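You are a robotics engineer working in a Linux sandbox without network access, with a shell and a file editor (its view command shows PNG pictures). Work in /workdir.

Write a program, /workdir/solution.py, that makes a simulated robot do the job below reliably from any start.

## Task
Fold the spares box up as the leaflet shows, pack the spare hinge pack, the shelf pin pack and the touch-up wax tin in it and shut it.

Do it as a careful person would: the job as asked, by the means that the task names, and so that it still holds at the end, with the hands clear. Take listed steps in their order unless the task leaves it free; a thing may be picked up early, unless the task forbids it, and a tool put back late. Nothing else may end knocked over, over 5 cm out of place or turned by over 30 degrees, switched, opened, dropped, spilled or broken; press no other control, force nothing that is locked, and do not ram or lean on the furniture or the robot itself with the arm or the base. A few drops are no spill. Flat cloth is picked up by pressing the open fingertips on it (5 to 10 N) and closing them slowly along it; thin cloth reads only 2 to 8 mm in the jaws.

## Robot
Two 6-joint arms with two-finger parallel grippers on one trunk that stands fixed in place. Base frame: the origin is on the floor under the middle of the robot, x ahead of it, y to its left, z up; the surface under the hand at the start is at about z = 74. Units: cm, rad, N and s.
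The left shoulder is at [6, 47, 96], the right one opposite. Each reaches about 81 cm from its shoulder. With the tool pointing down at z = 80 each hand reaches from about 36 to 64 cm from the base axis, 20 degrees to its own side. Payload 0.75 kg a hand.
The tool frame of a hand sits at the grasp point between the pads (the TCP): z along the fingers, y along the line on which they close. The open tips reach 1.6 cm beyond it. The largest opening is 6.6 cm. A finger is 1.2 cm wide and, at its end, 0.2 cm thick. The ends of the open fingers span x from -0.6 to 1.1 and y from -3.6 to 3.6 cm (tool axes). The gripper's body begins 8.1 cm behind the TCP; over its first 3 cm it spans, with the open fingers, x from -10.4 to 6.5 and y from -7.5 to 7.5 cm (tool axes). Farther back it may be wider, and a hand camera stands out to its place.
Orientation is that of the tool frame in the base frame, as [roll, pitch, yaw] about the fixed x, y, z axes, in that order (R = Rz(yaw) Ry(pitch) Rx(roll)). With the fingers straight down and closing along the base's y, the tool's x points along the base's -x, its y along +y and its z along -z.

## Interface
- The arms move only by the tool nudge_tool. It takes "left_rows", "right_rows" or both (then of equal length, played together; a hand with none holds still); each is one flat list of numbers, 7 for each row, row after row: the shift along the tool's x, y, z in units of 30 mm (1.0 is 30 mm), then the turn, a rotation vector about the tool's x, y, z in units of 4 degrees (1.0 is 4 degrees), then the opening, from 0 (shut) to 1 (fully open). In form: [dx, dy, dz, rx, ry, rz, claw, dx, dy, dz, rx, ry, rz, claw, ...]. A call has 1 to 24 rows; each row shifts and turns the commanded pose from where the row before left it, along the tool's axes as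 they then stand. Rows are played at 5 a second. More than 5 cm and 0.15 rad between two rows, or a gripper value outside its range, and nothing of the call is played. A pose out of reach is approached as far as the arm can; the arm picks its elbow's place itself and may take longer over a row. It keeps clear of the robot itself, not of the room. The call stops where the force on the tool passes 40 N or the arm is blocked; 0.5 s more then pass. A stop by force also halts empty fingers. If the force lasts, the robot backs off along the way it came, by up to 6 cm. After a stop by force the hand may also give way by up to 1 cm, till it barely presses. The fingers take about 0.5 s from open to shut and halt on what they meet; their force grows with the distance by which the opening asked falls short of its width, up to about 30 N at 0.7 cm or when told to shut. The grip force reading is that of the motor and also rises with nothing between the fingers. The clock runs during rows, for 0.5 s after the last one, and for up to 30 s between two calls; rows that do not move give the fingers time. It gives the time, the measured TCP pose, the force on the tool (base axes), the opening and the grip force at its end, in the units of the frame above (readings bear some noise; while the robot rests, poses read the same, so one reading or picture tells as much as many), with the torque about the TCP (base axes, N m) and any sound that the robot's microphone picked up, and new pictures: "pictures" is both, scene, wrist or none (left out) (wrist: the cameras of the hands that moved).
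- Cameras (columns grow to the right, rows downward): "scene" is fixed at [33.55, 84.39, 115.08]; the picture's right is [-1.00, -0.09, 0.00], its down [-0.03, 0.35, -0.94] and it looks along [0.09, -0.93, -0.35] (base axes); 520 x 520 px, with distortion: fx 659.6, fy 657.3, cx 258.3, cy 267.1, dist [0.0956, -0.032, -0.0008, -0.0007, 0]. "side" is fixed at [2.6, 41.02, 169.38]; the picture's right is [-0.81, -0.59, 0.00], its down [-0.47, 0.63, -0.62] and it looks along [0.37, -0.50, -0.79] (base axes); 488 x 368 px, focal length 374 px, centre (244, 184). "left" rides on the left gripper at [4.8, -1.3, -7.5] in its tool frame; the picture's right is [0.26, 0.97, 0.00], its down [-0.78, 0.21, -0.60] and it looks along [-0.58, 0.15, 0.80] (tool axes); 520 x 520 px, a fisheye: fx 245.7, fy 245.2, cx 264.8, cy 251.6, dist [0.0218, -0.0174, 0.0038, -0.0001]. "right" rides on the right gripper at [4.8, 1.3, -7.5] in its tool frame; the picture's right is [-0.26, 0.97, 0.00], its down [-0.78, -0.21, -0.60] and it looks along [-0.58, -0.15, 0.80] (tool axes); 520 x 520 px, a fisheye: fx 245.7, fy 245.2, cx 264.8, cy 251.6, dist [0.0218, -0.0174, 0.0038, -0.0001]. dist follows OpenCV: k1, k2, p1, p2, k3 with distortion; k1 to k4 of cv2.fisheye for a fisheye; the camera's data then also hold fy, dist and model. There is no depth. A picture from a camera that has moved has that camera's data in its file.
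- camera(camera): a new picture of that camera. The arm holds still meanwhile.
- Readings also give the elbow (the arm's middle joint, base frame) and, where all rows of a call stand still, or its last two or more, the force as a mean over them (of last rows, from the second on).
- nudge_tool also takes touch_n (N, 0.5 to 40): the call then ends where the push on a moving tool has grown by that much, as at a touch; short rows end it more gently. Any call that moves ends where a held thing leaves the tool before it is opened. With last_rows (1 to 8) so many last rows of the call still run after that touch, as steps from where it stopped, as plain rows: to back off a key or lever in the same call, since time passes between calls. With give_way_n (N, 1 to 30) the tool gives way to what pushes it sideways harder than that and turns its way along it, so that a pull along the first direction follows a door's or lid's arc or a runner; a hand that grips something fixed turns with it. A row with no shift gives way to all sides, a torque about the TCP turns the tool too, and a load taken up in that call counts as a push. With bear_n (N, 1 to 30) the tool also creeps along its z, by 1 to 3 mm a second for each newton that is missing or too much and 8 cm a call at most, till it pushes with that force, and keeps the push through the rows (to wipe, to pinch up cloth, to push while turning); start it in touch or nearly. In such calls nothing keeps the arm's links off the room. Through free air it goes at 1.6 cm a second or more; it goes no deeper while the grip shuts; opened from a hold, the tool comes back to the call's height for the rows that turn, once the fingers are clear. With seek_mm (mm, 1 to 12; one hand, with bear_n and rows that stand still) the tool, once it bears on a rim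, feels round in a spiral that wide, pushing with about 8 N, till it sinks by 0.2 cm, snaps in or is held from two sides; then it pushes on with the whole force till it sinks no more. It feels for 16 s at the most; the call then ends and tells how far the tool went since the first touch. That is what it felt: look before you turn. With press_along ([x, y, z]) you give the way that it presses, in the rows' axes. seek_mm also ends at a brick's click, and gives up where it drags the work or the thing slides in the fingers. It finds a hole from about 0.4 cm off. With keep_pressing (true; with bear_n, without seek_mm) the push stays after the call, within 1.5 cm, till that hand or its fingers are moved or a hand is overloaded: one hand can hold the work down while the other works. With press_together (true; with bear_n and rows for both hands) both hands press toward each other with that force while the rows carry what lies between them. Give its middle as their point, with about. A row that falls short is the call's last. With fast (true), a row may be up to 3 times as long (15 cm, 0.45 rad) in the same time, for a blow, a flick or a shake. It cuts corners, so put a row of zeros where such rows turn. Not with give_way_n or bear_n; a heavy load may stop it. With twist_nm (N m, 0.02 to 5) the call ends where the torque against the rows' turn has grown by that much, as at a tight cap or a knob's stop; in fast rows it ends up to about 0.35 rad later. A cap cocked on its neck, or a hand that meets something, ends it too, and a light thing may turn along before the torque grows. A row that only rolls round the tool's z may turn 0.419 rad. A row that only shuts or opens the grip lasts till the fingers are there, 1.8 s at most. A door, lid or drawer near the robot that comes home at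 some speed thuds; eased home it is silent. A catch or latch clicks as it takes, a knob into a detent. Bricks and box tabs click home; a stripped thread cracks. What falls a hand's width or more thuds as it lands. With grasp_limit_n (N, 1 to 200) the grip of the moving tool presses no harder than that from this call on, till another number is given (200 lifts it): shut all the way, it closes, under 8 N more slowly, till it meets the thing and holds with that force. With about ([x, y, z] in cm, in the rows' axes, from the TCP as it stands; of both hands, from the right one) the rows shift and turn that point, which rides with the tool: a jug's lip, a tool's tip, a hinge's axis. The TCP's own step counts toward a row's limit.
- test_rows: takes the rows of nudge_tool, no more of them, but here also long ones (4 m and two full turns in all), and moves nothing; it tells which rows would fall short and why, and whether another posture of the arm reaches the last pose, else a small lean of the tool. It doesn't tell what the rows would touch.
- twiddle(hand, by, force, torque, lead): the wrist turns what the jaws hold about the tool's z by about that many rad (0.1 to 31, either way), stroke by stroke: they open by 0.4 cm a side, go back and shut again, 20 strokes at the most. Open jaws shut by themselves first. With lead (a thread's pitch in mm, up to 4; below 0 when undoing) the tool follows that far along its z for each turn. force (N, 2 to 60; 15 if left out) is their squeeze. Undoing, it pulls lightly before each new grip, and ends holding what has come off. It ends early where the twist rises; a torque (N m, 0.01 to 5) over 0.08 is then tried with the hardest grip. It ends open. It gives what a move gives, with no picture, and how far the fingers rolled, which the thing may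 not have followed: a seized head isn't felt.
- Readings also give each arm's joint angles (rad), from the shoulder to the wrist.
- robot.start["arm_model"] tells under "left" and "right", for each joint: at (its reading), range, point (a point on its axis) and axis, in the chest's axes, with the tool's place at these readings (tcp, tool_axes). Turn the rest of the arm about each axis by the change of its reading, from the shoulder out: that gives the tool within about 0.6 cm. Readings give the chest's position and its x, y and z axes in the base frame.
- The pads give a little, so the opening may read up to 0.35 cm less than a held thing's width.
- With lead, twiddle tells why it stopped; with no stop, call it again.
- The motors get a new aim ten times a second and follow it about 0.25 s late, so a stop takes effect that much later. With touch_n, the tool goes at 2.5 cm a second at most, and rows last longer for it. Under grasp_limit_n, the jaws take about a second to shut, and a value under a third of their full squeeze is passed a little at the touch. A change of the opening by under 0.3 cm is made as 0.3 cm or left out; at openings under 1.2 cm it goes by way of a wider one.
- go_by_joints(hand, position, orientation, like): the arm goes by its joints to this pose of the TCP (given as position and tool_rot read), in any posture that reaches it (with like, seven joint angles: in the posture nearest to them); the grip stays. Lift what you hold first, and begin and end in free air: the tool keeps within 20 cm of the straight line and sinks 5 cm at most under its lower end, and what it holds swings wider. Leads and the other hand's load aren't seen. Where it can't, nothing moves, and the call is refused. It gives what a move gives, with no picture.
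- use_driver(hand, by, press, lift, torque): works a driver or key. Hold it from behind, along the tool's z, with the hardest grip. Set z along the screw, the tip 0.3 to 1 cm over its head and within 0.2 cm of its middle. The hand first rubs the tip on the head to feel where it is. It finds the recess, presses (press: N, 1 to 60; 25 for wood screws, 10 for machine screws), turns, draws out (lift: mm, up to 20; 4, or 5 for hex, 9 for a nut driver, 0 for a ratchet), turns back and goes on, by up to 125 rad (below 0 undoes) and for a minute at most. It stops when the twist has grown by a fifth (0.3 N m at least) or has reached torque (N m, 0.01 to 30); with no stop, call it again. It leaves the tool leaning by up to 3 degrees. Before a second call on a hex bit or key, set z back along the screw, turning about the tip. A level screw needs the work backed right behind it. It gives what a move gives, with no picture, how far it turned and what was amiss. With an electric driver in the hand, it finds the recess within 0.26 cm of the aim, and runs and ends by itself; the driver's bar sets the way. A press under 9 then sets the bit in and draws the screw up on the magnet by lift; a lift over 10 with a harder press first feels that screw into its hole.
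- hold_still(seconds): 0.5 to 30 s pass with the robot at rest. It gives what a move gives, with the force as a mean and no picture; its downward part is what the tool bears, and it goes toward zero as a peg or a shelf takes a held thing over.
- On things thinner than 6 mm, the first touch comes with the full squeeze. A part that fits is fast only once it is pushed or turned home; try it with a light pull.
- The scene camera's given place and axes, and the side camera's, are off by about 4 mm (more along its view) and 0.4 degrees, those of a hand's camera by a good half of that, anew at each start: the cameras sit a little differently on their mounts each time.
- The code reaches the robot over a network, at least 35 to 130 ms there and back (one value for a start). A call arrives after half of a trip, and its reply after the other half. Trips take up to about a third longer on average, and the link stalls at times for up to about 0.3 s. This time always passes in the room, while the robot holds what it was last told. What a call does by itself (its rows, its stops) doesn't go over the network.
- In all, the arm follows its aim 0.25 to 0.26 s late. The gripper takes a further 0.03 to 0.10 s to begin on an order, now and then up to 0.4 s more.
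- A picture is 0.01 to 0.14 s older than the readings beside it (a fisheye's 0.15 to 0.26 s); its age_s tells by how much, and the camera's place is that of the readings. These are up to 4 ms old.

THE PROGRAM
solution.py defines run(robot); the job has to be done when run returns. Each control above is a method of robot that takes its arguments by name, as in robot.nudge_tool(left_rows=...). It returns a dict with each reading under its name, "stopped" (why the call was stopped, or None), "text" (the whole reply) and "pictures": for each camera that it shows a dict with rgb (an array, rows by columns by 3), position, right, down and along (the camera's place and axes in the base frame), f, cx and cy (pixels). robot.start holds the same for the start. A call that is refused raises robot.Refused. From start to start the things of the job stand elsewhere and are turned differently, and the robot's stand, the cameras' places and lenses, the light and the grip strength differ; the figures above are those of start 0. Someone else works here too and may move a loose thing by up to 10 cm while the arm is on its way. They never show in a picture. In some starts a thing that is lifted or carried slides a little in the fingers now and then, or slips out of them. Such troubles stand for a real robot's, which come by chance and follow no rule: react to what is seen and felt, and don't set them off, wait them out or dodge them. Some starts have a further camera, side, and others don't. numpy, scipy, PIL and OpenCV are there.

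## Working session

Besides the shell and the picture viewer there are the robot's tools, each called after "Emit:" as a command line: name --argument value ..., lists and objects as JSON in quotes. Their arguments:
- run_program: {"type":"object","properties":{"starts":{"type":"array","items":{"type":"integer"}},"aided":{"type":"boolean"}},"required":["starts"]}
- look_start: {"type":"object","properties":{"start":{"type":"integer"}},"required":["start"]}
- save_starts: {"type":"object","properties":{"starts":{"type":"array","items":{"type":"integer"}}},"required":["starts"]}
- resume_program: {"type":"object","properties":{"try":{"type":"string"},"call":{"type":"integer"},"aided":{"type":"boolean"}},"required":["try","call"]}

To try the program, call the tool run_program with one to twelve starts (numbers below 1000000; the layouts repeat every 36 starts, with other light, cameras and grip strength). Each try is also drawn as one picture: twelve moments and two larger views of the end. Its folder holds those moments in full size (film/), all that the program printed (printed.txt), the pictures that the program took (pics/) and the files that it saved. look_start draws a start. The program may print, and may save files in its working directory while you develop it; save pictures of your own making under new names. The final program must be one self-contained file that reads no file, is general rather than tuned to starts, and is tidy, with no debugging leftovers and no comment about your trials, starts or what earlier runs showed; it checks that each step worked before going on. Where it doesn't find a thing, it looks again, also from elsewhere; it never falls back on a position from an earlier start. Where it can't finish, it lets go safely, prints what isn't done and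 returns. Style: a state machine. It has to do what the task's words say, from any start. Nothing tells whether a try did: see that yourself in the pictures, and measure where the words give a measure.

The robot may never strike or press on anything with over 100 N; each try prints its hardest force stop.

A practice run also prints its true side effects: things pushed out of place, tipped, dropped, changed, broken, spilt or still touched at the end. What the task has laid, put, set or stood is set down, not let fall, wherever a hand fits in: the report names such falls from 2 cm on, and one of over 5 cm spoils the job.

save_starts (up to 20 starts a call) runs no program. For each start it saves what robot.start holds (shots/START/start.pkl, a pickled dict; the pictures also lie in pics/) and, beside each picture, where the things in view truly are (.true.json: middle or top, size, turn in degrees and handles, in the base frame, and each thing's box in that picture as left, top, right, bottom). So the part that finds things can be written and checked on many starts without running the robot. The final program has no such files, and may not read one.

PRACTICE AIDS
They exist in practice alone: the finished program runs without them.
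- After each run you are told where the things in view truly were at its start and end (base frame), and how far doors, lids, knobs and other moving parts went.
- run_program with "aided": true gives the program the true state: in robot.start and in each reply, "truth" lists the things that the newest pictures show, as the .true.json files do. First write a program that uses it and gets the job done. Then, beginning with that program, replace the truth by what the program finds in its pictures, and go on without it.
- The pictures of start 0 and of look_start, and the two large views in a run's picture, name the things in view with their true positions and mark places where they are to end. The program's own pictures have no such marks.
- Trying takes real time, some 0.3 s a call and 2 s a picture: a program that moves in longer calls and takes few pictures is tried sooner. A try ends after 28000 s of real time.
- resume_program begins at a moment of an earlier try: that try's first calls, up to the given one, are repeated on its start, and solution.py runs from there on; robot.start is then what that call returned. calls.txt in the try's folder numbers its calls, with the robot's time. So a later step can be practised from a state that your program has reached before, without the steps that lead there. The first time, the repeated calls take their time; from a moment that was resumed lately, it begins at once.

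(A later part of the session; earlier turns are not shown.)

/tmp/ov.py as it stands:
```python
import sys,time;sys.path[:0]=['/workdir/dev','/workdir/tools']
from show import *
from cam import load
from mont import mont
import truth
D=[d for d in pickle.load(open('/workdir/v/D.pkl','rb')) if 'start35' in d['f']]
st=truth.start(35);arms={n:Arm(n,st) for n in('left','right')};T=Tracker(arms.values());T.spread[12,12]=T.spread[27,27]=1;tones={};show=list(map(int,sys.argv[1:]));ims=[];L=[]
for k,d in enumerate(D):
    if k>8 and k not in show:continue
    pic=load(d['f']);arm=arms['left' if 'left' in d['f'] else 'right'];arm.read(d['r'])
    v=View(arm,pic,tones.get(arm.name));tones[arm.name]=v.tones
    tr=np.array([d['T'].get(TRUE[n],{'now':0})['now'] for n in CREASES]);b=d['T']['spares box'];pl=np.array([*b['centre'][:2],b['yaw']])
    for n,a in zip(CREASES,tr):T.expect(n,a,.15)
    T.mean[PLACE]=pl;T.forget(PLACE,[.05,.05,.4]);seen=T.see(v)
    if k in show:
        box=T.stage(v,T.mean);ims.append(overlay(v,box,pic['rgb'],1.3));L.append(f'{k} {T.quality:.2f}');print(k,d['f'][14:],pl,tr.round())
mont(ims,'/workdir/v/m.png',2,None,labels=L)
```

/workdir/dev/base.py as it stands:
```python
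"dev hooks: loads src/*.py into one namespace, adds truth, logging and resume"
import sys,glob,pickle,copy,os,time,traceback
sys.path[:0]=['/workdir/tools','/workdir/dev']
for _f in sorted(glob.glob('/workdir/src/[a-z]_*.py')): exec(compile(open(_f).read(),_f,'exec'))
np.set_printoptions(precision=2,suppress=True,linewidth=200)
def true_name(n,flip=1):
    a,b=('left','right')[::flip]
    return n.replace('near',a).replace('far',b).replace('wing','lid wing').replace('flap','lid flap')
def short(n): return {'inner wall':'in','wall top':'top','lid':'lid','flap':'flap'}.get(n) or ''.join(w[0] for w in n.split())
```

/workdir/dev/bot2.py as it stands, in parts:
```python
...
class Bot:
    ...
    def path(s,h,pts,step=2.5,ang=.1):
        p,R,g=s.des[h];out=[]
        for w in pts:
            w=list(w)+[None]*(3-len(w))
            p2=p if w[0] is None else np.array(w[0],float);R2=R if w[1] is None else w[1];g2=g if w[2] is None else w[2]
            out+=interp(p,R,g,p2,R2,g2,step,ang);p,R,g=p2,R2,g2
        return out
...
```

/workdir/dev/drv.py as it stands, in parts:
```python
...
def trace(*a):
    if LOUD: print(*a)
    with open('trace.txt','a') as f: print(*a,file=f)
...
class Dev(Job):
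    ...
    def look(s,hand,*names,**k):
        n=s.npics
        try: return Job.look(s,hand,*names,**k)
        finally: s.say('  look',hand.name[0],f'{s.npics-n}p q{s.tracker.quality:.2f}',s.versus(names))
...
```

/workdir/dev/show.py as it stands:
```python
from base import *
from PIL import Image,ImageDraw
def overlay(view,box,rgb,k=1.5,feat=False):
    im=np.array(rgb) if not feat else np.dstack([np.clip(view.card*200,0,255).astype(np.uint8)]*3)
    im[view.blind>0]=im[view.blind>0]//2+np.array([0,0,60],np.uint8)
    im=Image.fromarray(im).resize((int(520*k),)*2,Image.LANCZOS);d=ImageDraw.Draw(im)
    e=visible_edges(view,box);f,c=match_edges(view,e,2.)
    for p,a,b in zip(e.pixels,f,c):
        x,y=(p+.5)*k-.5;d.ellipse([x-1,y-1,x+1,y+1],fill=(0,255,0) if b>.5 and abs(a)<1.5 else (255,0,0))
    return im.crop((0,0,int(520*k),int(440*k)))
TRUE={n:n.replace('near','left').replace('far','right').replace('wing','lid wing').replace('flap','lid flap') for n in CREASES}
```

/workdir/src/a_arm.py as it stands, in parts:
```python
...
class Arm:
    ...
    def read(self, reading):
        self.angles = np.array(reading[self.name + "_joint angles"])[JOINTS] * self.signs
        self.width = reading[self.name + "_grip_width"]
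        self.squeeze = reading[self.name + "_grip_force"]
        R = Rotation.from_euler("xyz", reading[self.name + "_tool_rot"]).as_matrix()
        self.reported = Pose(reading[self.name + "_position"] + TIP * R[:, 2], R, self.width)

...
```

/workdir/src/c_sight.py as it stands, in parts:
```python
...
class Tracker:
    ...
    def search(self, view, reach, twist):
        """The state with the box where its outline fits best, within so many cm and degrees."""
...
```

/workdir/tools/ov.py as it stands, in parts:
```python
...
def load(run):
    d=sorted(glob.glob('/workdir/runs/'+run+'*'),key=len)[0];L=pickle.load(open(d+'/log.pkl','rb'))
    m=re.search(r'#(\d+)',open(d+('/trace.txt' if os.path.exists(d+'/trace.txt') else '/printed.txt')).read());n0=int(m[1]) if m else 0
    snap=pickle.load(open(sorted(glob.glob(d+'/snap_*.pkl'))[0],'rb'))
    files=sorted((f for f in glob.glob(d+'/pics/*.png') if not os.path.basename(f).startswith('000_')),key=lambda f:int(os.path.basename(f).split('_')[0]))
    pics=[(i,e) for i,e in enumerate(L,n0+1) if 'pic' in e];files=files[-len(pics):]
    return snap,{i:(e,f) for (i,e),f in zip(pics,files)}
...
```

```bash
cd /workdir; cat tools/seq.py; cat tools/walls.py; cat go.sh; cat dev/drv.py | head -150; ls runs | tail -20
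```

```text
"python3 tools/seq.py RUN hand first last [crease]: forces and poses call by call"
import sys;sys.path[:0]=['/workdir/dev']
from drv import *
d=glob.glob('/workdir/runs/'+sys.argv[1]+'*')[0];h={'l':'left','r':'right'}[sys.argv[2]];L=pickle.load(open(d+'/log.pkl','rb'));n0=int(re.search(r'#(\d+)',open(d+'/trace.txt').read())[1])
for i in range(int(sys.argv[3]),int(sys.argv[4])+1):
    e=L[i-n0-1]
    if 'arms' not in e: continue
    a=e['arms'][h];r=e['r'];p=a['pose'].p
    print(i,'F',np.round(r[h+'_force']).astype(int),'p',(p-TABLE*Z).round(1),'aim-p',(a['aim'].p-p).round(1),'load',a['load'].round(0),'w%.1f %.0fN'%(r[h+'_grip_width'],r[h+'_grip_force']),'d%.0f'%np.hypot(p[0]-6,p[1]-(47 if h=='left' else -47)),*['%.0f'%e['T'][n]['now'] for n in sys.argv[5:]],(r['stopped'] or '')[:18])
"python3 tools/walls.py RUN... : the roll of the front wall"
import sys;sys.path[:0]=['/workdir/dev']
from drv import *
for d in sorted(sum((glob.glob('/workdir/runs/'+a+'*') for a in sys.argv[1:]),[])):
    if not os.path.exists(d+'/log.pkl'): continue
    L=pickle.load(open(d+'/log.pkl','rb'));txt=open(d+'/trace.txt').read();n0=int(re.search(r'#(\d+)',txt)[1])
    for m in re.finditer(r'#(\d+) roll_wall_over (.).*\n(?:#\d+   look.*\n)*(?:#(\d+) )?(\S*)',txt):
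        a,h=int(m[1]),{'l':'left','r':'right'}[m[2]];b=int(m[3] or a+20)
        f=lambda e:'/'.join('%.0f'%e['T'][n]['now'] for n in WALL)
        seq=L[a-n0:b-n0]
        print(d[14:].replace('_start','/'),f(seq[0]),'|',' '.join(f(e) for e in seq[-11:-6]),'| w%.2f'%seq[-3]['r'][h+'_grip_width'],'%.0fN'%seq[-3]['r'][h+'_grip_force'],f(seq[-3]),f(seq[-1]),m[4],'clicks',[k-len(seq) for k,e in enumerate(L[a-n0:b-n0+30]) if 'click' in e['r']['text']])
#!/bin/bash
# go.sh RUN CALL UNTIL [state to begin with]
cat > /workdir/solution.py <<F
import sys;sys.path[:0]=['/workdir/dev']
from drv import *
def run(robot):
    drive(robot,('$1',${2:-0},'$4'),'$3')
F
"dev driver: runs the job with truth printed beside the estimates"
from base import *
import base
LOUD=False
def trace(*a):
    if LOUD: print(*a)
    with open('trace.txt','a') as f: print(*a,file=f)
class Spy:
    def __init__(s,robot): s.robot=robot;s.start=robot.start;s.Refused=robot.Refused;s.n=0;s.pics=0;s.T={};s.log=[];s.note(robot.start);s.time=robot.start['time_s']
    def note(s,r):
        s.fresh=set()
        for t in r.get('truth') or []: n=t['name'].replace('spares box ','');s.T[n]=t;s.fresh.add(n)
    def __getattr__(s,name):
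        f=getattr(s.robot,name)
        def call(**kw):
            if s.log and 'arms' in s.log[-1] and hasattr(base,'JOB'):
                for h in base.JOB.rig.hands: s.log[-1]['arms'][h.name].update(aim=h.aim,command=h.command)
            r=f(**kw);s.n+=1;s.note(r);s.time=r.get('time_s',s.time)
            s.log.append(dict(kind=name,time=s.time,T=dict(s.T),r={k:v for k,v in r.items() if k not in('pictures','truth')}));return r
        return call
class Dev(Job):
    quiet=False
    def say(s,*a):
        trace(f'#{s.rig.robot.n}',*a)
    def versus(s,names=None):
        spy=s.rig.robot;box=s.box;out=[]
        for n in CREASES:
            t=spy.T.get(true_name(n,box.flip));e=box[n]
            if t is None: 
                if n in (names or ()):out.append(f'{short(n)}={e:.0f}')
            elif n in (names or ()) or (names is None and abs(t['now'])>1.5) or (abs(e-t['now'])>8 and true_name(n,box.flip) in spy.fresh and s.tracker.doubt(n)<4):
                out.append(f"{short(n)}={e:.0f}/{t['now']:.0f}"+('' if true_name(n,box.flip) in spy.fresh else '?'))
        t=spy.T.get('spares box')
        return ' '.join(out)+' @%.1f,%.1f,%.0f'%tuple(box.place)+(' e%.1f,%.1f,%.0f'%(box.place[0]-t['centre'][0],box.place[1]-t['centre'][1],(box.place[2]-t['yaw']+90)%180-90) if t else '')
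    def look(s,hand,*names,**k):
        n=s.npics
        try: return Job.look(s,hand,*names,**k)
        finally: s.say('  look',hand.name[0],f'{s.npics-n}p q{s.tracker.quality:.2f}',s.versus(names))
    npics=0
    def picture(s,hand):
        s.npics+=1;v=Job.picture(s,hand);spy=s.rig.robot
        spy.log[-1]['pic']=dict(hand=hand.name,joints=hand.angles,width=hand.width,mean=s.tracker.mean.copy(),spread=s.tracker.spread.copy(),flip=s.tracker.flip,tones=v.tones);return v
    def perform(s,act):
        s.say(act.move.__name__,act.hand.name[0],*[np.round(d,1) if not isinstance(d,str) else d for d in act.details[:1 if act.move in(prise,slide,drag) else 0]]);return Job.perform(s,act)
    def step(s):
        state=s.state
        def spied():
            try: return state()
            except Fault as e:
                s.say('FAULT',str(e)[:150],[f'{x.name}:{x.lineno}' for x in traceback.extract_tb(e.__traceback__)[1:]]);raise
        class W:
            __name__=state.__name__
            def __call__(w): s.state=state;return spied()
        s.state=W();Job.step(s)
    def put_aside(s,item): s.say('aside',item.name);Job.put_aside(s,item)
    def sight(s,item,view,within=.15):
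        r=Job.sight(s,item,view,within);t=s.rig.robot.T.get(item.name)
        s.say('  sight',item.name.split()[-2],'%.2f'%item.error,*([item.centre[:2]-t['centre'][:2],round((item.yaw-t['yaw']+90)%180-90)] if t and item.centre is not None else []),'' if item.lying==item.size else item.lying);return r
    def snapshot(s):
        spy=s.rig.robot;d=dict(s.__dict__);d['state']=s.state.__name__;d['failed']=None;d['faults']=Counter();s.rig.robot=None;s.rig.reading={k:v for k,v in s.rig.reading.items() if k not in('pictures','truth')}
        d['views']={h:copy.copy(v) for h,v in s.views.items()}
        for v in d['views'].values(): v.colour=v.card=v.whiteness=None
        pickle.dump(d,open(f'snap_{spy.n:04d}_{d["state"]}.pkl','wb'));s.rig.robot=spy
def drive(robot,FROM=None,until=None,cls=Dev):
    global LOUD
    spy=Spy(robot);LOUD=robot.start['time_s']>0
    if robot.start['time_s']>0:
        j=cls.__new__(cls);f=sorted(glob.glob(f'/workdir/runs/{FROM[0]}*/snap_{FROM[1]:04d}_*.pkl'))[0];j.__dict__.update(pickle.load(open(f,'rb')));j.rig.robot=spy;j.state=getattr(j,FROM[2] if len(FROM)>2 and FROM[2] else j.state);spy.n=FROM[1];j.failed=None;j.faults=Counter()
    else: j=cls(spy)
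    base.JOB=j
    try:
        while j.state and j.state.__name__!=until:
            name=j.state.__name__;t=time.time();trace(f'== {name} #{spy.n} t={spy.time:.0f}',j.versus() if j.edge else '')
            if j.edge and name not in('recover','give_up'):j.snapshot()
            j.step()
        if j.state:j.snapshot()
        trace('END',j.versus(),spy.n,j.npics);print('END',spy.n,j.npics,'gap %.0f'%lid_gap(j.box))
    except Exception as e: print('EXC',repr(e)[:200],[f'{x.name}:{x.lineno}' for x in traceback.extract_tb(e.__traceback__)[1:]])
    finally: pickle.dump(spy.log,open('log.pkl','wb'))
    return j
def resume(robot,run,call,cls=Dev):
    spy=Spy(robot);j=cls.__new__(cls);f=glob.glob(f'/workdir/runs/{run}*/snap_{call:04d}_*.pkl')[0];j.__dict__.update(pickle.load(open(f,'rb')));j.rig.robot=spy;j.state=getattr(j,j.state);spy.n=call;j.failed=None;j.faults=Counter()
    base.JOB=j;return j
def tru(name):
    j=base.JOB;t=j.rig.robot.T.get(true_name(name,j.box.flip));return t['now'] if t else np.nan
def force(hand):
    return np.array([e for e in base.JOB.rig.robot.log if hand.name+'_force' in e['r']][-1]['r'][hand.name+'_force'])
_take=Rig.take
def take(s,reply):
    _take(s,reply)
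    if hasattr(s.robot,'log'): s.robot.log[-1]['arms']={h.name:dict(aim=h.aim,pose=h.pose,command=h.command,reported=h.reported,load=h.load,trim=h.trim,q=h.angles,offset=h.offset,stand=h.stand,heading=h.heading,meant=h.meant) for h in s.hands}
Rig.take=take
_stays=Item.stays
def stays(s,view):
    r=_stays(s,view)
    if not r: trace('  stays? no',s.name)
    return r
Item.stays=stays
def short(n):
    return {'far wing':'fW','near wing':'nW','flap':'flap','lid':'lid','inner wall':'in','wall top':'top'}.get(n) or ''.join(w[0] for w in n.split())
095_start93
095_start94
095_start95
096_start86
097_start84
097_start85
097_start87
097_start94
098_start100
098_start101
098_start102
098_start103
098_start104
098_start105
098_start106
098_start107
098_start96
098_start97
098_start98
098_start99
```

```bash
cd /workdir; sed -n '/== front_wall/,$p' runs/098_start106/trace.txt | cut -c1-170 | head -50; python3 tools/seq.py 098_start106 r 470 540 "front wall" "wall top" "inner wall" 2>&1 | cut -c1-150
```

```text
== front_wall #464 t=957 in=23/22 ns=90/90 nfe=89/88 nbe=86/86 fs=89/88 ffe=90/89 fbe=86/86 @39.4,-4.1,3 e-0.3,-0.4,-1
#464 press l
#474 lift_front_wall r
#486   look r 1p q0.80 fw=37/37 @40.0,-3.8,4 e0.3,0.0,1
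#486 break_wall_top r
#510   look r 5p q0.76 fw=22/43 top=55/18 in=25/20 @39.7,-4.5,3 e0.3,0.1,0
#510 FAULT can't make out the front wall and the inner wall ['front_wall:236', 'look:37', 'look:211']
== recover #510 t=1051 fw=22/43 top=55/18 in=25/20 ns=89/90 nfe=88/88 nbe=86/86 fs=89/88 ffe=90/89 fbe=86/86 @39.7,-4.5,3 e0.3,0.1,0
#518   look l 1p q0.82  @39.6,-4.7,3 e0.2,-0.2,0
#549   look r 8p q0.80 top=54/18 in=4/20 @39.7,-4.6,3 e0.3,-0.1,0
== front_wall #549 t=1139 fw=18/43 top=54/18 in=4/20 ns=90/90 nfe=89/88 nbe=86/86 fs=88/88 ffe=90/89 fbe=87/86 @39.7,-4.6,3 e0.3,-0.1,0
#549 press l
#556 break_wall_top r
#562   look r 1p q0.68 top=54/18 @39.7,-4.6,3 e0.3,-0.1,0
#575   look r 2p q0.88 fw=24/25 in=25/17 @39.7,-4.5,4 e0.2,0.0,1
#575 roll_wall_over r
#599 FAULT stopped in row 8 (right hand): the force on the tool passed its limit at 40 N (the readings are from after the stop); the commanded pose is now the me ['front_
== recover #599 t=1241 fw=26/91 top=56/31 in=23/132 bw=0/16 ns=89/90 nfe=88/90 nbe=86/85 fs=89/90 ffe=89/90 fbe=87/86 @39.8,-4.4,4 e0.7,1.0,1
#621   look l 4p q0.62 top=56/44 @39.6,-5.3,1 e0.3,1.5,0
== front_wall #621 t=1281 fw=34/52? top=56/44 in=26/76 bw=0/6 ns=90/90 nfe=88/88? nbe=86/85 fs=90/90 ffe=89/87 fbe=87/85 @39.6,-5.3,1 e0.3,1.5,0
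#621 press l
#634   look l 3p q0.60 top=56/44 @39.6,-5.3,1 e0.3,1.5,0
#639 roll_wall_over r
#654   look r 4p q0.39 top=56/44 @39.6,-5.3,1 e0.3,1.5,-1
#654 FAULT can't make out the box ['front_wall:240', 'perform:44', 'perform:218', 'look:37', 'look:211']
== recover #654 t=1350 fw=34/52 top=56/44 in=25/76 bw=0/6 ns=90/90 nfe=88/88 nbe=86/85 fs=90/90 ffe=89/87 fbe=87/85 @39.6,-5.3,1 e0.3,1.5,-1
#668   look l 3p q0.61 top=56/44 @39.6,-6.8,2 e0.3,-0.0,-0
== front_wall #668 t=1376 fw=34/52? top=56/44 in=25/76? bw=1/6 ns=90/90 nfe=88/88? nbe=85/85 fs=90/90 ffe=90/87? fbe=86/85 @39.6,-6.8,2 e0.3,-0.0,-0
#668 press l
#675   look l 1p q0.65  @39.6,-6.9,2 e0.3,-0.1,-0
#680 roll_wall_over r
#695   look r 4p q0.36 top=56/44 @39.6,-6.9,2 e0.3,-0.1,-0
#695 FAULT can't make out the box ['front_wall:240', 'perform:44', 'perform:218', 'look:37', 'look:211']
== recover #695 t=1426 fw=34/52 top=56/44 in=25/76 bw=1/6 ns=90/90 nfe=89/88 nbe=84/85 fs=90/90 ffe=90/87 fbe=85/85 @39.6,-6.9,2 e0.3,-0.1,-0
#703   look l 1p q0.66  @39.6,-6.9,2 e0.3,-0.1,-0
== front_wall #703 t=1440 fw=34/52? top=56/44? in=25/76 bw=1/6 ns=90/90 nfe=89/88 nbe=84/85 fs=90/90 ffe=90/87? fbe=85/85 @39.6,-6.9,2 e0.3,-0.1,-0
#703 press l
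#709   look l 1p q0.64  @39.6,-6.9,2 e0.3,-0.1,-0
#714 roll_wall_over r
#729   look r 4p q0.37 top=56/44 @39.6,-6.9,2 e0.3,-0.1,-0
#729 FAULT can't make out the box ['front_wall:240', 'perform:44', 'perform:218', 'look:37', 'look:211']
== recover #729 t=1486 fw=34/52 top=56/44 in=25/76 bw=1/6 ns=90/90 nfe=89/88 nbe=84/85 fs=90/90 ffe=90/87 fbe=85/85 @39.6,-6.9,2 e0.3,-0.1,-0
#737   look l 1p q0.66  @39.6,-6.9,2 e0.3,-0.1,-0
== front_wall #737 t=1500 fw=34/52? top=56/44? in=25/76 bw=1/6 lid=-0/-2 ns=90/90 nfe=89/88 nbe=84/85 fs=90/90 ffe=90/87? fbe=85/85 @39.6,-6.9,2 e0.3,-0.1,-0
#737 press l
#743   look l 1p q0.64  @39.6,-6.9,2 e0.3,-0.1,-0
#748 roll_wall_over r
#763   look r 4p q0.45 top=56/44 @39.6,-6.9,2 e0.3,-0.1,-0
#763 FAULT can't make out the box ['front_wall:240', 'perform:44', 'perform:218', 'look:37', 'look:211']
== recover #763 t=1545 fw=34/52 top=56/44 in=25/76 bw=1/6 lid=-0/-2 ns=90/90 nfe=89/88 nbe=84/85 fs=90/89 ffe=90/87 fbe=85/85 @39.6,-6.9,2 e0.3,-0.1,-0
470 F [ 2  1 -4] p [ 30.2 -39.8  22.1] aim-p [-0.2 -0.2 -0.1] load [0. 0. 0.] w6.6 0N d25 0 1 22 
471 F [ 1  1 -4] p [ 30.2 -39.8  22.1] aim-p [-0.2 -0.2 -0.1] load [0. 0. 0.] w6.6 0N d25 0 1 22 
472 F [ 2  1 -4] p [ 30.2 -39.8  22.1] aim-p [-0.2 -0.2 -0.1] load [0. 0. 0.] w6.6 0N d25 0 1 22 
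473 F [ 3  1 -4] p [ 30.2 -39.8  22.1] aim-p [-0.2 -0.2 -0.1] load [0. 0. 0.] w6.6 0N d25 0 1 22 
474 F [ 2  1 -4] p [ 30.2 -39.8  22.1] aim-p [-0.2 -0.2 -0.1] load [0. 0. 0.] w6.6 0N d25 0 1 22 
475 F [-8 -4  4] p [ 41.1 -24.1   6.6] aim-p [ 0.  -0.2  0.5] load [0. 0. 0.] w6.6 0N d42 0 1 22 
476 F [-7 -2  4] p [ 41.1 -24.1   6.6] aim-p [ 0.  -0.2  0.5] load [0. 0. 0.] w6.6 0N d42 0 1 22 
478 F [-9 -1  3] p [ 41.2 -23.9   6.6] aim-p [ 0.1 -0.4  0.5] load [0. 0. 0.] w6.6 0N d42 0 1 22 
479 F [-13  -8  14] p [ 41.  -20.6   2.3] aim-p [-0.   0.1  0.2] load [0. 0. 0.] w6.5 0N d44 0 1 22 
480 F [-8 -2  6] p [ 41.  -20.1   2.1] aim-p [-0.  -0.4  0.4] load [0. 0. 0.] w0.2 33N d44 -0 7 41 
481 F [-13 -14   1] p [ 40.6 -13.8   8.3] aim-p [-0.   0.3  0.7] load [0. 0. 0.] w0.2 33N d48 71 5 24 
482 F [-10 -13   1] p [ 40.6 -13.7   8.4] aim-p [-0.   0.2  0.6] load [0. 0. 0.] w0.2 33N d48 72 5 24 
483 F [11  7 -2] p [ 41.  -17.6   6.6] aim-p [-0.1 -0.2  0.4] load [0. 0. 0.] w0.2 33N d46 41 6 30 
484 F [ 1  0 -8] p [ 40.9 -18.5  10.4] aim-p [ 0.  -0.2  0.5] load [0. 0. 0.] w5.0 0N d45 37 3 23 
485 F [-1  1 -7] p [ 41.  -18.5  10.6] aim-p [-0.1 -0.3  0.3] load [0. 0. 0.] w5.0 0N d45 37 3 23 
487 F [2 1 2] p [ 40.9 -19.3   9.6] aim-p [ 0.1 -0.2  0.6] load [0. 0. 0.] w5.0 0N d45 37 3 23 
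488 F [0 0 1] p [ 40.9 -19.3   9.5] aim-p [ 0.1 -0.2  0.6] load [0. 0. 0.] w5.0 0N d45 37 3 23 
490 F [-5 -3  1] p [ 41.  -19.4   9.5] aim-p [ 0.  -0.1  0.6] load [0. 0. 0.] w5.0 0N d45 37 3 23 
491 F [-6 -3  8] p [ 40.8 -14.7   3.5] aim-p [-0.1 -1.  -0.1] load [0. 0. 0.] w0.4 33N d48 58 5 20 
492 F [-5  2 20] p [ 40.8 -13.7   4. ] aim-p [ 0.  -3.2 -1.8] load [0. 0. 0.] w0.8 33N d48 77 20 20 
493 F [-9 -3 30] p [ 40.5 -13.4   4.3] aim-p [ 0.4 -3.9 -2.8] load [-0. -0. -3.] w1.2 33N d48 90 35 20 
494 F [-5  4 30] p [ 40.4 -13.6   4.3] aim-p [ 0.4 -3.8 -2.8] load [-0. -0. -3.] w1.2 33N d48 90 36 20 
495 F [11 10 -4] p [ 40.9 -17.1   2.4] aim-p [-0.1 -0.1  0.3] load [0. 0. 0.] w5.0 0N d46 43 18 20 
496 F [ 0  1 -6] p [ 40.8 -16.1   9.5] aim-p [ 0.  -0.2  0.5] load [0. 0. 0.] w6.6 0N d47 43 18 20 
497 F [ 1  0 -7] p [ 40.8 -16.1   9.6] aim-p [-0.  -0.2  0.4] load [0. 0. 0.] w6.6 0N d47 43 18 20 
499 F [-5 -9  1] p [36.8 -4.8 14.5] aim-p [-0.  -0.3  0.5] load [0. 0. 0.] w6.6 0N d52 43 18 20 
500 F [-5 -8  0] p [36.8 -4.8 14.5] aim-p [-0.  -0.3  0.5] load [0. 0. 0.] w6.6 0N d52 43 18 20 
502 F [ 3 14 -5] p [29.2 -9.  10.5] aim-p [-0.  -0.3  0.5] load [0. 0. 0.] w6.6 0N d45 43 18 20 
503 F [ 4 12 -5] p [29.2 -9.  10.5] aim-p [-0.  -0.3  0.5] load [0. 0. 0.] w6.6 0N d45 43 18 20 
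505 F [ 0  0 -6] p [23.4 -6.  18.1] aim-p [-0.  -0.3  0.5] load [0. 0. 0.] w6.6 0N d45 43 18 20 
506 F [ 0  1 -6] p [23.4 -6.  18.2] aim-p [-0.  -0.3  0.5] load [0. 0. 0.] w6.6 0N d45 43 18 20 
508 F [ -3 -15   0] p [28.  -0.2 19.3] aim-p [-0.  -0.3  0.6] load [0. 0. 0.] w6.6 0N d52 43 18 20 
509 F [ -2 -13   0] p [28.  -0.1 19.3] aim-p [-0.  -0.3  0.5] load [0. 0. 0.] w6.6 0N d52 43 18 20 
511 F [0 2 4] p [28.  -0.1 19. ] aim-p [0. 0. 0.] load [0. 0. 0.] w6.6 0N d52 43 18 20 
512 F [0 0 3] p [28.  -0.2 18.9] aim-p [0.  0.  0.1] load [0. 0. 0.] w6.6 0N d52 43 18 20 
513 F [ 0 -1  3] p [27.9 -0.2 18.9] aim-p [0.  0.  0.1] load [0. 0. 0.] w6.6 0N d52 43 18 20 
514 F [ 0 -1  3] p [27.9 -0.2 18.9] aim-p [0.  0.  0.1] load [0. 0. 0.] w6.6 0N d52 43 18 20 
515 F [9 3 2] p [ 30.1 -39.9  22.2] aim-p [-0.1 -0.1 -0.2] load [0. 0. 0.] w6.6 0N d25 43 18 20 
516 F [8 2 2] p [ 30.1 -40.   22.2] aim-p [-0.1 -0.  -0.2] load [0. 0. 0.] w6.6 0N d25 43 18 20 
517 F [8 3 2] p [ 30.  -40.   22.2] aim-p [-0.  -0.  -0.2] load [0. 0. 0.] w6.6 0N d25 43 18 20 
519 F [5 1 1] p [ 30.  -40.   22.2] aim-p [-0.  -0.  -0.2] load [0. 0. 0.] w6.6 0N d25 43 18 20 
520 F [-10  -4   0] p [ 44.2 -17.9  16.3] aim-p [ 0.2 -0.1  0.2] load [0. 0. 0.] w6.6 0N d48 43 18 20 
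521 F [-9 -4  1] p [ 44.2 -17.9  16.3] aim-p [ 0.2 -0.1  0.2] load [0. 0. 0.] w6.6 0N d48 43 18 20 
523 F [1 4 4] p [34.  -7.2 13.3] aim-p [ 0.2 -0.   0.1] load [0. 0. 0.] w6.6 0N d49 43 18 20 
524 F [0 2 3] p [31.9 -4.8 12.7] aim-p [ 0.1 -0.2  0.1] load [0. 0. 0.] w6.6 0N d50 43 18 20 
525 F [0 1 4] p [31.9 -4.8 12.6] aim-p [ 0.1 -0.1  0.2] load [0. 0. 0.] w6.6 0N d50 43 18 20 
527 F [ 1  0 -6] p [26.1 -2.  20.3] aim-p [ 0.1 -0.   0.2] load [0. 0. 0.] w6.6 0N d49 43 18 20 
528 F [ 1  1 -7] p [26.1 -2.  20.3] aim-p [ 0.1 -0.1  0.2] load [0. 0. 0.] w6.6 0N d49 43 18 20 
530 F [ 1 14 -2] p [21.7 -7.9 19.1] aim-p [-0.  -0.   0.1] load [0. 0. 0.] w6.6 0N d42 43 18 20 
531 F [ 1 13 -2] p [21.7 -7.9 19.1] aim-p [-0.   0.   0.2] load [0. 0. 0.] w6.6 0N d42 43 18 20 
533 F [ 5 10  1] p [ 25.6 -22.6  20.6] aim-p [-0.1 -0.1 -0.1] load [0. 0. 0.] w6.6 0N d31 43 18 20 
534 F [7 3 2] p [ 29.6 -38.1  22. ] aim-p [-0.1  0.  -0.2] load [0. 0. 0.] w6.6 0N d25 43 18 20 
535 F [9 2 2] p [ 30.1 -40.   22.2] aim-p [-0.1 -0.  -0.2] load [0. 0. 0.] w6.6 0N d25 43 18 20 
536 F [7 2 2] p [ 30.  -40.   22.1] aim-p [-0.  -0.  -0.1] load [0. 0. 0.] w6.6 0N d25 43 18 20 
537 F [5 3 1] p [ 30.  -40.   22.2] aim-p [-0.  -0.  -0.2] load [0. 0. 0.] w6.6 0N d25 43 18 20 
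538 F [5 1 1] p [ 30.  -40.   22.2] aim-p [-0.  -0.  -0.2] load [0. 0. 0.] w6.6 0N d25 43 18 20 
540 F [4 1 0] p [ 30.  -40.   22.1] aim-p [-0.  -0.  -0.1] load [0. 0. 0.] w6.6 0N d25 43 18 20 
```

```bash
cd /workdir; cat > tools/cracks.py <<'EOF'
"python3 tools/cracks.py RUN... : the breaking of the wall top"
import sys;sys.path[:0]=['/workdir/dev']
from drv import *
for d in sorted(sum((glob.glob('/workdir/runs/'+a+'*') for a in sys.argv[1:]),[])):
    if not os.path.exists(d+'/log.pkl'): continue
    L=pickle.load(open(d+'/log.pkl','rb'));txt=open(d+'/trace.txt').read();n0=int(re.search(r'#(\d+)',txt)[1])
    for m in re.finditer(r'#(\d+) break_wall_top (.).*\n(?:#\d+   look.*\n)',txt):
        a,h=int(m[1]),{'l':'left','r':'right'}[m[2]]
        f=lambda e:'/'.join('%.0f'%e['T'][n]['now'] for n in WALL)
        ks=[k for k in range(a-n0,min(a-n0+25,len(L))) if 'arms' in L[k] and L[k]['arms'][h]['load'][2]<-2.5]
        if not ks: continue
        k=ks[0];out=[]
        for e in L[k-2:k+1]+[L[k+3]]:
            A=e['arms'][h];t=e['T']['spares box'];yaw=np.radians(t['yaw']);loc=lambda p:np.array([np.cos(yaw)*p[0]+np.sin(yaw)*p[1],-np.sin(yaw)*p[0]+np.cos(yaw)*p[1],p[2]])
            out.append(f(e)+' '+str(loc(A['aim'].p-A['pose'].p).round(1))+' w%.1f'%e['r'][h+'_grip_width'])
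        e=L[k-2];A=e['arms'][h];t=e['T']['spares box']
        print(d[14:].replace('_start','/'),'u%.1f'%loc(A['pose'].p-t['centre'])[0],' | '.join(out))
EOF
python3 tools/cracks.py 098 092 084 2>&1 | cut -c1-190; python3 tools/ov.py 098_start106 486 489 498
```

```text
084/37 u0.4 48/17/15 [-0.3 -0.  -0.2] w0.4 | 32/76/13 [-0.4 -0.3 -0.5] w0.7 | 16/104/21 [-0.3  0.1 -0.4] w0.3 | 26/62/13 [-0.2  0.  -0. ] w6.6
084/43 u0.9 49/16/16 [-0.2 -0.1 -0.3] w0.4 | 26/77/12 [-0.4  0.  -0.4] w0.2 | 14/104/24 [-0.4 -0.1 -0.2] w0.3 | 24/61/16 [-0.  -0.2 -0.1] w6.6
084/55 u-0.0 49/14/18 [-0.2  0.  -0.3] w0.4 | 29/78/16 [-0.3 -0.1 -0.4] w0.8 | 13/106/23 [-0.2  0.1 -0.2] w0.3 | 23/63/17 [-0.2 -0.1  0.1] w6.6
084/62 u0.6 50/12/19 [-0.3 -0.2 -0.3] w0.4 | 31/76/14 [-0.3 -0.3 -0.6] w0.8 | 14/104/25 [-0.3  0.1 -0.3] w0.3 | 24/62/17 [-0.2 -0.  -0. ] w6.6
084/69 u0.2 53/7/22 [-0.  -0.5 -0.2] w0.5 | 56/40/21 [-0.1 -1.8 -1.6] w1.0 | 12/106/25 [-0.1  0.  -0.1] w0.3 | 22/62/16 [ 0.  -0.1  0.2] w6.6
092/49 u-0.2 50/10/22 [-0.1 -0.2 -0.2] w0.5 | 29/80/15 [-0.1 -0.3 -0.4] w1.0 | 12/104/27 [-0.2  0.1 -0.1] w0.3 | 22/62/16 [0.  0.1 0.3] w6.6
092/51 u-0.2 56/7/18 [-0.2 -0.6 -0.5] w0.4 | 33/76/16 [-0.3 -0.5 -0.6] w1.0 | 14/104/25 [-0.3  0.1 -0.2] w0.3 | 24/61/16 [-0.2 -0.   0. ] w6.6
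092/54 u-0.1 41/15/26 [-0.3  0.6  0. ] w0.5 | 26/79/14 [-0.3  0.1 -0.3] w0.5 | 11/96/39 [-0.3  0.3 -0.1] w0.3 | 21/56/28 [0.1 0.  0.3] w6.5
092/59 u0.2 45/20/14 [-0.3  0.2 -0.2] w0.4 | 29/79/11 [-0.3 -0.2 -0.4] w0.5 | 15/102/25 [-0.3  0.  -0.4] w0.3 | 24/61/16 [-0.2  0.2  0. ] w6.5
092/60 u0.1 51/10/22 [ 0.1 -0.4  0. ] w0.5 | 71/23/21 [ 0.1 -2.9 -2. ] w0.8 | 7/112/20 [-0.   0.1  0.3] w0.2 | 17/66/17 [-0.   0.1  0.3] w6.6
098/100 u-0.0 50/12/18 [-0.2 -0.2 -0.2] w0.5 | 31/78/14 [-0.2 -0.3 -0.5] w0.8 | 15/105/23 [-0.2  0.1 -0.3] w0.3 | 24/62/13 [-0.  -0.1  0. ] w6.6
098/101 u0.5 50/10/21 [-0.3 -0.3 -0.2] w0.5 | 32/76/16 [-0.3 -0.4 -0.6] w1.0 | 13/105/25 [-0.4  0.1 -0.2] w0.3 | 23/62/16 [-0.2  0.   0.1] w6.6
098/102 u-0.2 54/6/21 [-0.1 -0.7 -0.2] w0.4 | 71/24/21 [-0.1 -2.9 -2. ] w0.8 | 11/110/22 [-0.2  0.   0. ] w0.2 | 21/65/18 [ 0.1 -0.3  0.2] w6.6
098/103 u-0.3 51/8/22 [-0.2 -0.6  0. ] w0.5 | 28/77/22 [-0.2 -0.5 -0.2] w1.4 | 9/105/27 [-0.2  0.1  0.2] w0.3 | 20/62/19 [-0.  -0.3  0.3] w6.6
098/104 u1.0 48/16/16 [-0.2 -0.  -0.2] w0.4 | 24/80/11 [-0.2  0.3 -0.1] w0.2 | 14/104/24 [-0.2  0.  -0.3] w0.3 | 24/61/14 [-0.1  0.   0.1] w6.6
098/105 u0.2 53/8/20 [-0.1 -0.4 -0.3] w0.5 | 37/70/17 [-0.1 -0.6 -0.8] w1.0 | 15/103/24 [-0.2  0.1 -0.4] w0.3 | 25/61/16 [-0.1 -0.1 -0. ] w6.6
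098/106 u0.5 58/5/20 [-0.1 -1.  -0.1] w0.4 | 77/20/20 [-0.2 -3.2 -1.8] w0.8 | 90/35/20 [ 0.2 -3.9 -2.8] w1.2 | 43/18/20 [-0.  -0.2  0.5] w6.6
098/106 u0.5 46/22/14 [-0.1  0.1 -0. ] w0.5 | 30/78/14 [-0.1 -0.2 -0.5] w0.8 | 13/105/25 [-0.2  0.1 -0.1] w0.3 | 25/62/17 [-0.1 -0.   0.1] w6.6
098/107 u1.1 51/8/23 [-0.2 -0.3 -0.2] w0.5 | 49/55/20 [-0.3 -1.3 -1.4] w1.0 | 11/106/26 [-0.3  0.1 -0. ] w0.3 | 21/63/18 [-0.1 -0.1  0.4] w6.6
098/96 u0.1 52/10/20 [-0.1 -0.4 -0.1] w0.5 | 71/24/19 [-0.2 -2.8 -2. ] w0.8 | 13/110/16 [-0.2  0.1 -0.2] w0.2 | 24/65/14 [-0.3  0.2 -0. ] w6.6
098/97 u-0.3 53/9/20 [-0.2 -0.4 -0.2] w0.4 | 69/26/19 [-0.3 -2.6 -1.9] w0.9 | 10/112/19 [-0.4  0.2  0. ] w0.2 | 20/66/15 [-0.2 -0.1  0.2] w6.6
098/98 u0.5 50/12/20 [-0.2 -0.1 -0.2] w0.5 | 30/78/14 [-0.2 -0.2 -0.5] w0.8 | 15/104/24 [-0.2  0.1 -0.4] w0.3 | 25/62/15 [-0.1  0.1  0.1] w6.6
098/99 u0.6 47/13/22 [-0.3 -0.1 -0. ] w0.5 | 32/77/15 [-0.3 -0.3 -0.5] w0.9 | 12/105/26 [-0.4  0.1 -0.1] w0.3 | 22/62/17 [-0.2  0.   0.1] w6.6
486 True q0.80  e0.3,0.0,1
489 True q0.82  e0.3,0.0,1
498 False q0.26 fw=22(6)/43 top=56(1)/18 in=25(12)/20 e0.6,0.8,1
```

View /workdir/v/ov.png

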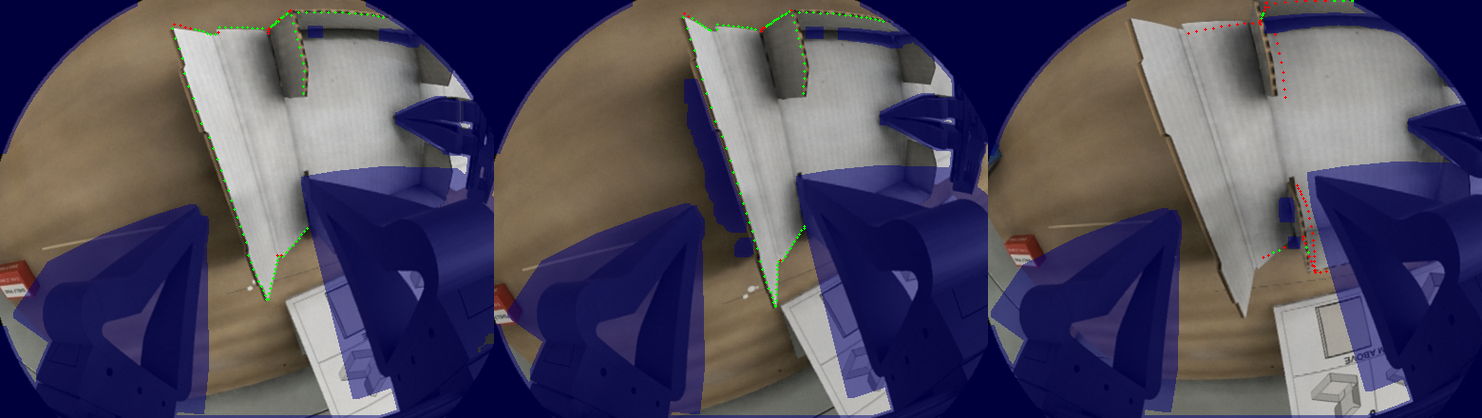

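```bash
cd /workdir; python3 tools/seq.py 098_start106 r 575 600 "front wall" "wall top" "inner wall" "back wall" 2>&1 | cut -c1-150; python3 tools/seq.py 098_start106 l 549 600 2>&1 | cut -c1-120 | awk 'NR%4==0'; python3 tools/walls.py 098 | cut -c1-200
```

```text
576 F [12  9 -3] p [ 40.7 -17.    9.8] aim-p [-0.2 -0.   0.2] load [0. 0. 0.] w6.6 0N d46 25 62 17 0 
577 F [12  9 -2] p [ 40.7 -16.9   9.9] aim-p [-0.2 -0.   0.1] load [0. 0. 0.] w6.6 0N d46 25 62 17 0 
579 F [ 5  5 -2] p [ 40.7 -16.9   9.9] aim-p [-0.1 -0.   0.1] load [0. 0. 0.] w6.6 0N d46 25 62 17 0 
580 F [11  6 -6] p [ 40.6 -16.1   3. ] aim-p [-0.1  0.   0.2] load [0. 0. 0.] w6.6 0N d46 25 62 17 0 
581 F [-4 -4  5] p [ 40.5 -11.3   6.6] aim-p [-0.3  0.5  0.4] load [0. 0. 0.] w6.6 0N d50 81 62 17 0 
582 F [ 2 -2  5] p [ 40.7 -12.1   5.9] aim-p [-0.4  0.5  0.2] load [0. 0. 0.] w4.2 0N d49 84 62 17 0 
583 F [-9 -7  2] p [ 40.5 -11.7   5.2] aim-p [-0.3  0.3  0.2] load [0. 0. 0.] w3.9 0N d49 86 69 23 0 
584 F [-10 -10   2] p [ 40.7 -11.7   4.6] aim-p [-0.4  0.2  0. ] load [-0. -0. -2.] w3.4 1N d49 88 87 30 0 
585 F [2 1 7] p [ 40.5 -11.6   2.5] aim-p [-0.2  0.   0. ] load [-0. -0. -2.] w3.5 1N d49 88 97 44 0 
586 F [-2  0  0] p [ 40.2 -11.5   0.3] aim-p [ 0.1 -0.1  0.5] load [0. 0. 0.] w3.7 13N d49 88 95 50 0 
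587 F [13 14 -8] p [ 40.2 -11.7   0.4] aim-p [ 0.1 -0.3  0.4] load [0. 0. 0.] w3.1 30N d49 87 71 81 0 
588 F [12 16 -9] p [ 40.  -12.2   0.3] aim-p [ 0.3 -0.5  0.4] load [0. 0. 0.] w2.5 30N d49 89 47 111 0 
589 F [ 11  15 -10] p [ 40.  -12.3   0.3] aim-p [ 0.3 -0.4  0.5] load [0. 0. 0.] w2.4 27N d49 89 43 117 0 
590 F [0 1 2] p [ 39.8 -12.5   0.3] aim-p [ 0.5 -0.2  0.4] load [0. 0. 0.] w2.2 29N d48 90 38 122 0 
591 F [0 2 2] p [ 39.9 -12.5   0.4] aim-p [ 0.4 -0.2  0.4] load [0. 0. 0.] w2.2 29N d48 90 37 123 0 
592 F [0 2 3] p [ 39.8 -12.5   0.4] aim-p [ 0.5 -0.2  0.3] load [0. 0. 0.] w2.2 29N d48 90 36 124 0 
593 F [0 2 3] p [ 39.8 -12.5   0.3] aim-p [ 0.5 -0.2  0.4] load [0. 0. 0.] w2.2 28N d48 90 36 125 0 
594 F [-8 -6  3] p [ 39.7 -12.6   0.3] aim-p [ 0.6 -0.1  0.4] load [0. 0. 0.] w2.2 28N d48 90 35 126 0 
595 F [-4 -2  4] p [ 39.8 -12.6   0.3] aim-p [ 0.6 -0.1  0.4] load [0. 0. 0.] w2.2 28N d48 90 35 126 0 
596 F [-4 -1  3] p [ 39.8 -12.6   0.4] aim-p [ 0.5 -0.1  0.3] load [0. 0. 0.] w2.2 27N d48 90 34 127 0 
597 F [-7 -3  4] p [ 39.7 -12.5   0.4] aim-p [ 0.6 -0.2  0.4] load [0. 0. 0.] w2.2 27N d48 90 34 127 0 
598 F [-2 -2  6] p [ 40.  -12.8   0.4] aim-p [0.3 0.1 0.4] load [0. 0. 0.] w2.9 0N d48 90 34 127 0 
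599 F [1 0 1] p [ 39.9 -13.2   4.6] aim-p [0. 0. 0.] load [0. 0. 0.] w3.0 0N d48 91 31 132 16 stopped in row 8 (
600 F [-1 -2  0] p [ 40.3 -13.7   4.4] aim-p [-0.4  0.5  0.2] load [0. 0. 0.] w4.9 0N d48 90 31 132 14 
554 F [-6  8  5] p [39.4 -1.   1.4] aim-p [ 0.  -0.1  0.2] load [0. 0. 0.] w0.0 26N d59 
558 F [-3  2 12] p [39.5 -1.1  0.4] aim-p [-0.1  0.   0.2] load [ -0.  -0. -18.] w0.0 26N d59 
564 F [-2  2 13] p [39.5 -1.2  0.4] aim-p [-0.   0.1  0.2] load [ -0.  -0. -18.] w0.0 26N d59 
568 F [-1  2 12] p [39.6 -1.1  0.4] aim-p [-0.1 -0.   0.2] load [ -0.  -0. -18.] w0.0 26N d59 
573 F [-1  1 12] p [39.5 -1.   0.3] aim-p [-0.1 -0.   0.3] load [ -0.  -0. -18.] w0.0 26N d59 
579 F [ 0  1 12] p [39.5 -1.   0.3] aim-p [-0.1 -0.   0.3] load [ -0.  -0. -18.] w0.0 26N d59 
583 F [-1  1 12] p [39.5 -1.   0.3] aim-p [-0.1 -0.   0.3] load [ -0.  -0. -18.] w0.0 25N d59 
587 F [-1 -1 10] p [39.4 -1.1  0.3] aim-p [0.  0.  0.3] load [ -0.  -0. -18.] w0.0 26N d59 
591 F [ 2 -3 11] p [39.1 -1.5  0.4] aim-p [0.4 0.4 0.2] load [ -0.  -0. -18.] w0.0 26N d59 
595 F [ 0 -2 11] p [39.1 -1.6  0.5] aim-p [0.4 0.5 0.2] load [ -0.  -0. -18.] w0.0 26N d59 
599 F [-2  1  1] p [39.1 -2.2  1.8] aim-p [ 0.3  1.1 -1.2] load [ -0.  -0. -18.] w0.0 26N d59 stopped in row 8 (
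098/100 24/62/13 | 77/62/14 84/61/14 86/71/19 88/89/26 88/97/43 | w0.83 29N 90/71/109 90/70/108 lock_wall clicks [6]
098/101 23/62/16 | 76/62/16 83/61/16 86/70/23 88/88/30 88/97/44 | w0.83 26N 90/71/110 90/70/108 lock_wall clicks [6]
098/102 21/65/18 | 90/97/46 90/98/56 89/92/70 90/70/109 90/71/109 | w6.59 0N 90/81/98 90/81/98 == clicks [-6]
098/103 20/62/19 | 78/62/19 85/62/19 88/72/24 88/91/30 89/97/50 | w0.83 20N 90/71/109 90/70/108 lock_wall clicks [6]
098/104 24/61/14 | 80/61/14 83/61/14 86/70/20 88/86/26 88/97/44 | w0.84 23N 90/71/109 90/70/109 lock_wall clicks [6]
098/105 25/61/16 | 89/84/28 89/97/44 89/97/56 89/90/73 89/72/101 | w6.59 0N 90/81/98 90/81/98 == clicks [-5]
098/106 25/62/17 | 89/43/117 90/38/122 90/37/123 90/36/124 90/36/125 | w2.16 27N 90/34/127 91/31/132 FAULT clicks []
098/106 52/44/76 | 52/44/76 52/44/76 52/44/76 52/44/76 52/44/76 | w6.50 0N 52/44/76 52/44/76 FAULT clicks []
098/106 52/44/76 | 52/44/76 52/44/76 52/44/76 52/44/76 52/44/76 | w6.50 0N 52/44/76 52/44/76 FAULT clicks []
098/106 52/44/76 | 52/44/76 52/44/76 52/44/76 52/44/76 52/44/76 | w6.50 0N 52/44/76 52/44/76 FAULT clicks []
098/106 52/44/76 | 52/44/76 52/44/76 52/44/76 52/44/76 52/44/76 | w6.50 0N 52/44/76 52/44/76 FAULT clicks []
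098/107 21/63/18 | 78/62/18 86/62/18 87/70/25 89/86/32 89/97/49 | w0.84 22N 90/71/109 90/70/109 lock_wall clicks [6]
098/96 24/65/14 | 89/98/55 89/94/67 89/83/83 89/74/98 90/71/109 | w2.54 0N 90/81/98 90/81/98 == clicks [-6]
098/97 20/66/15 | 20/66/15 80/66/15 86/66/15 86/72/20 89/89/26 | w0.82 28N 90/70/110 90/81/98 == clicks [-1]
098/98 25/62/15 | 80/61/16 83/61/16 85/70/22 88/87/29 88/97/44 | w0.81 28N 90/71/109 90/70/109 lock_wall clicks [6]
098/99 22/62/17 | 79/62/17 83/61/17 86/71/23 88/88/29 88/97/44 | w0.84 22N 90/71/109 90/70/108 lock_wall clicks [6]
```

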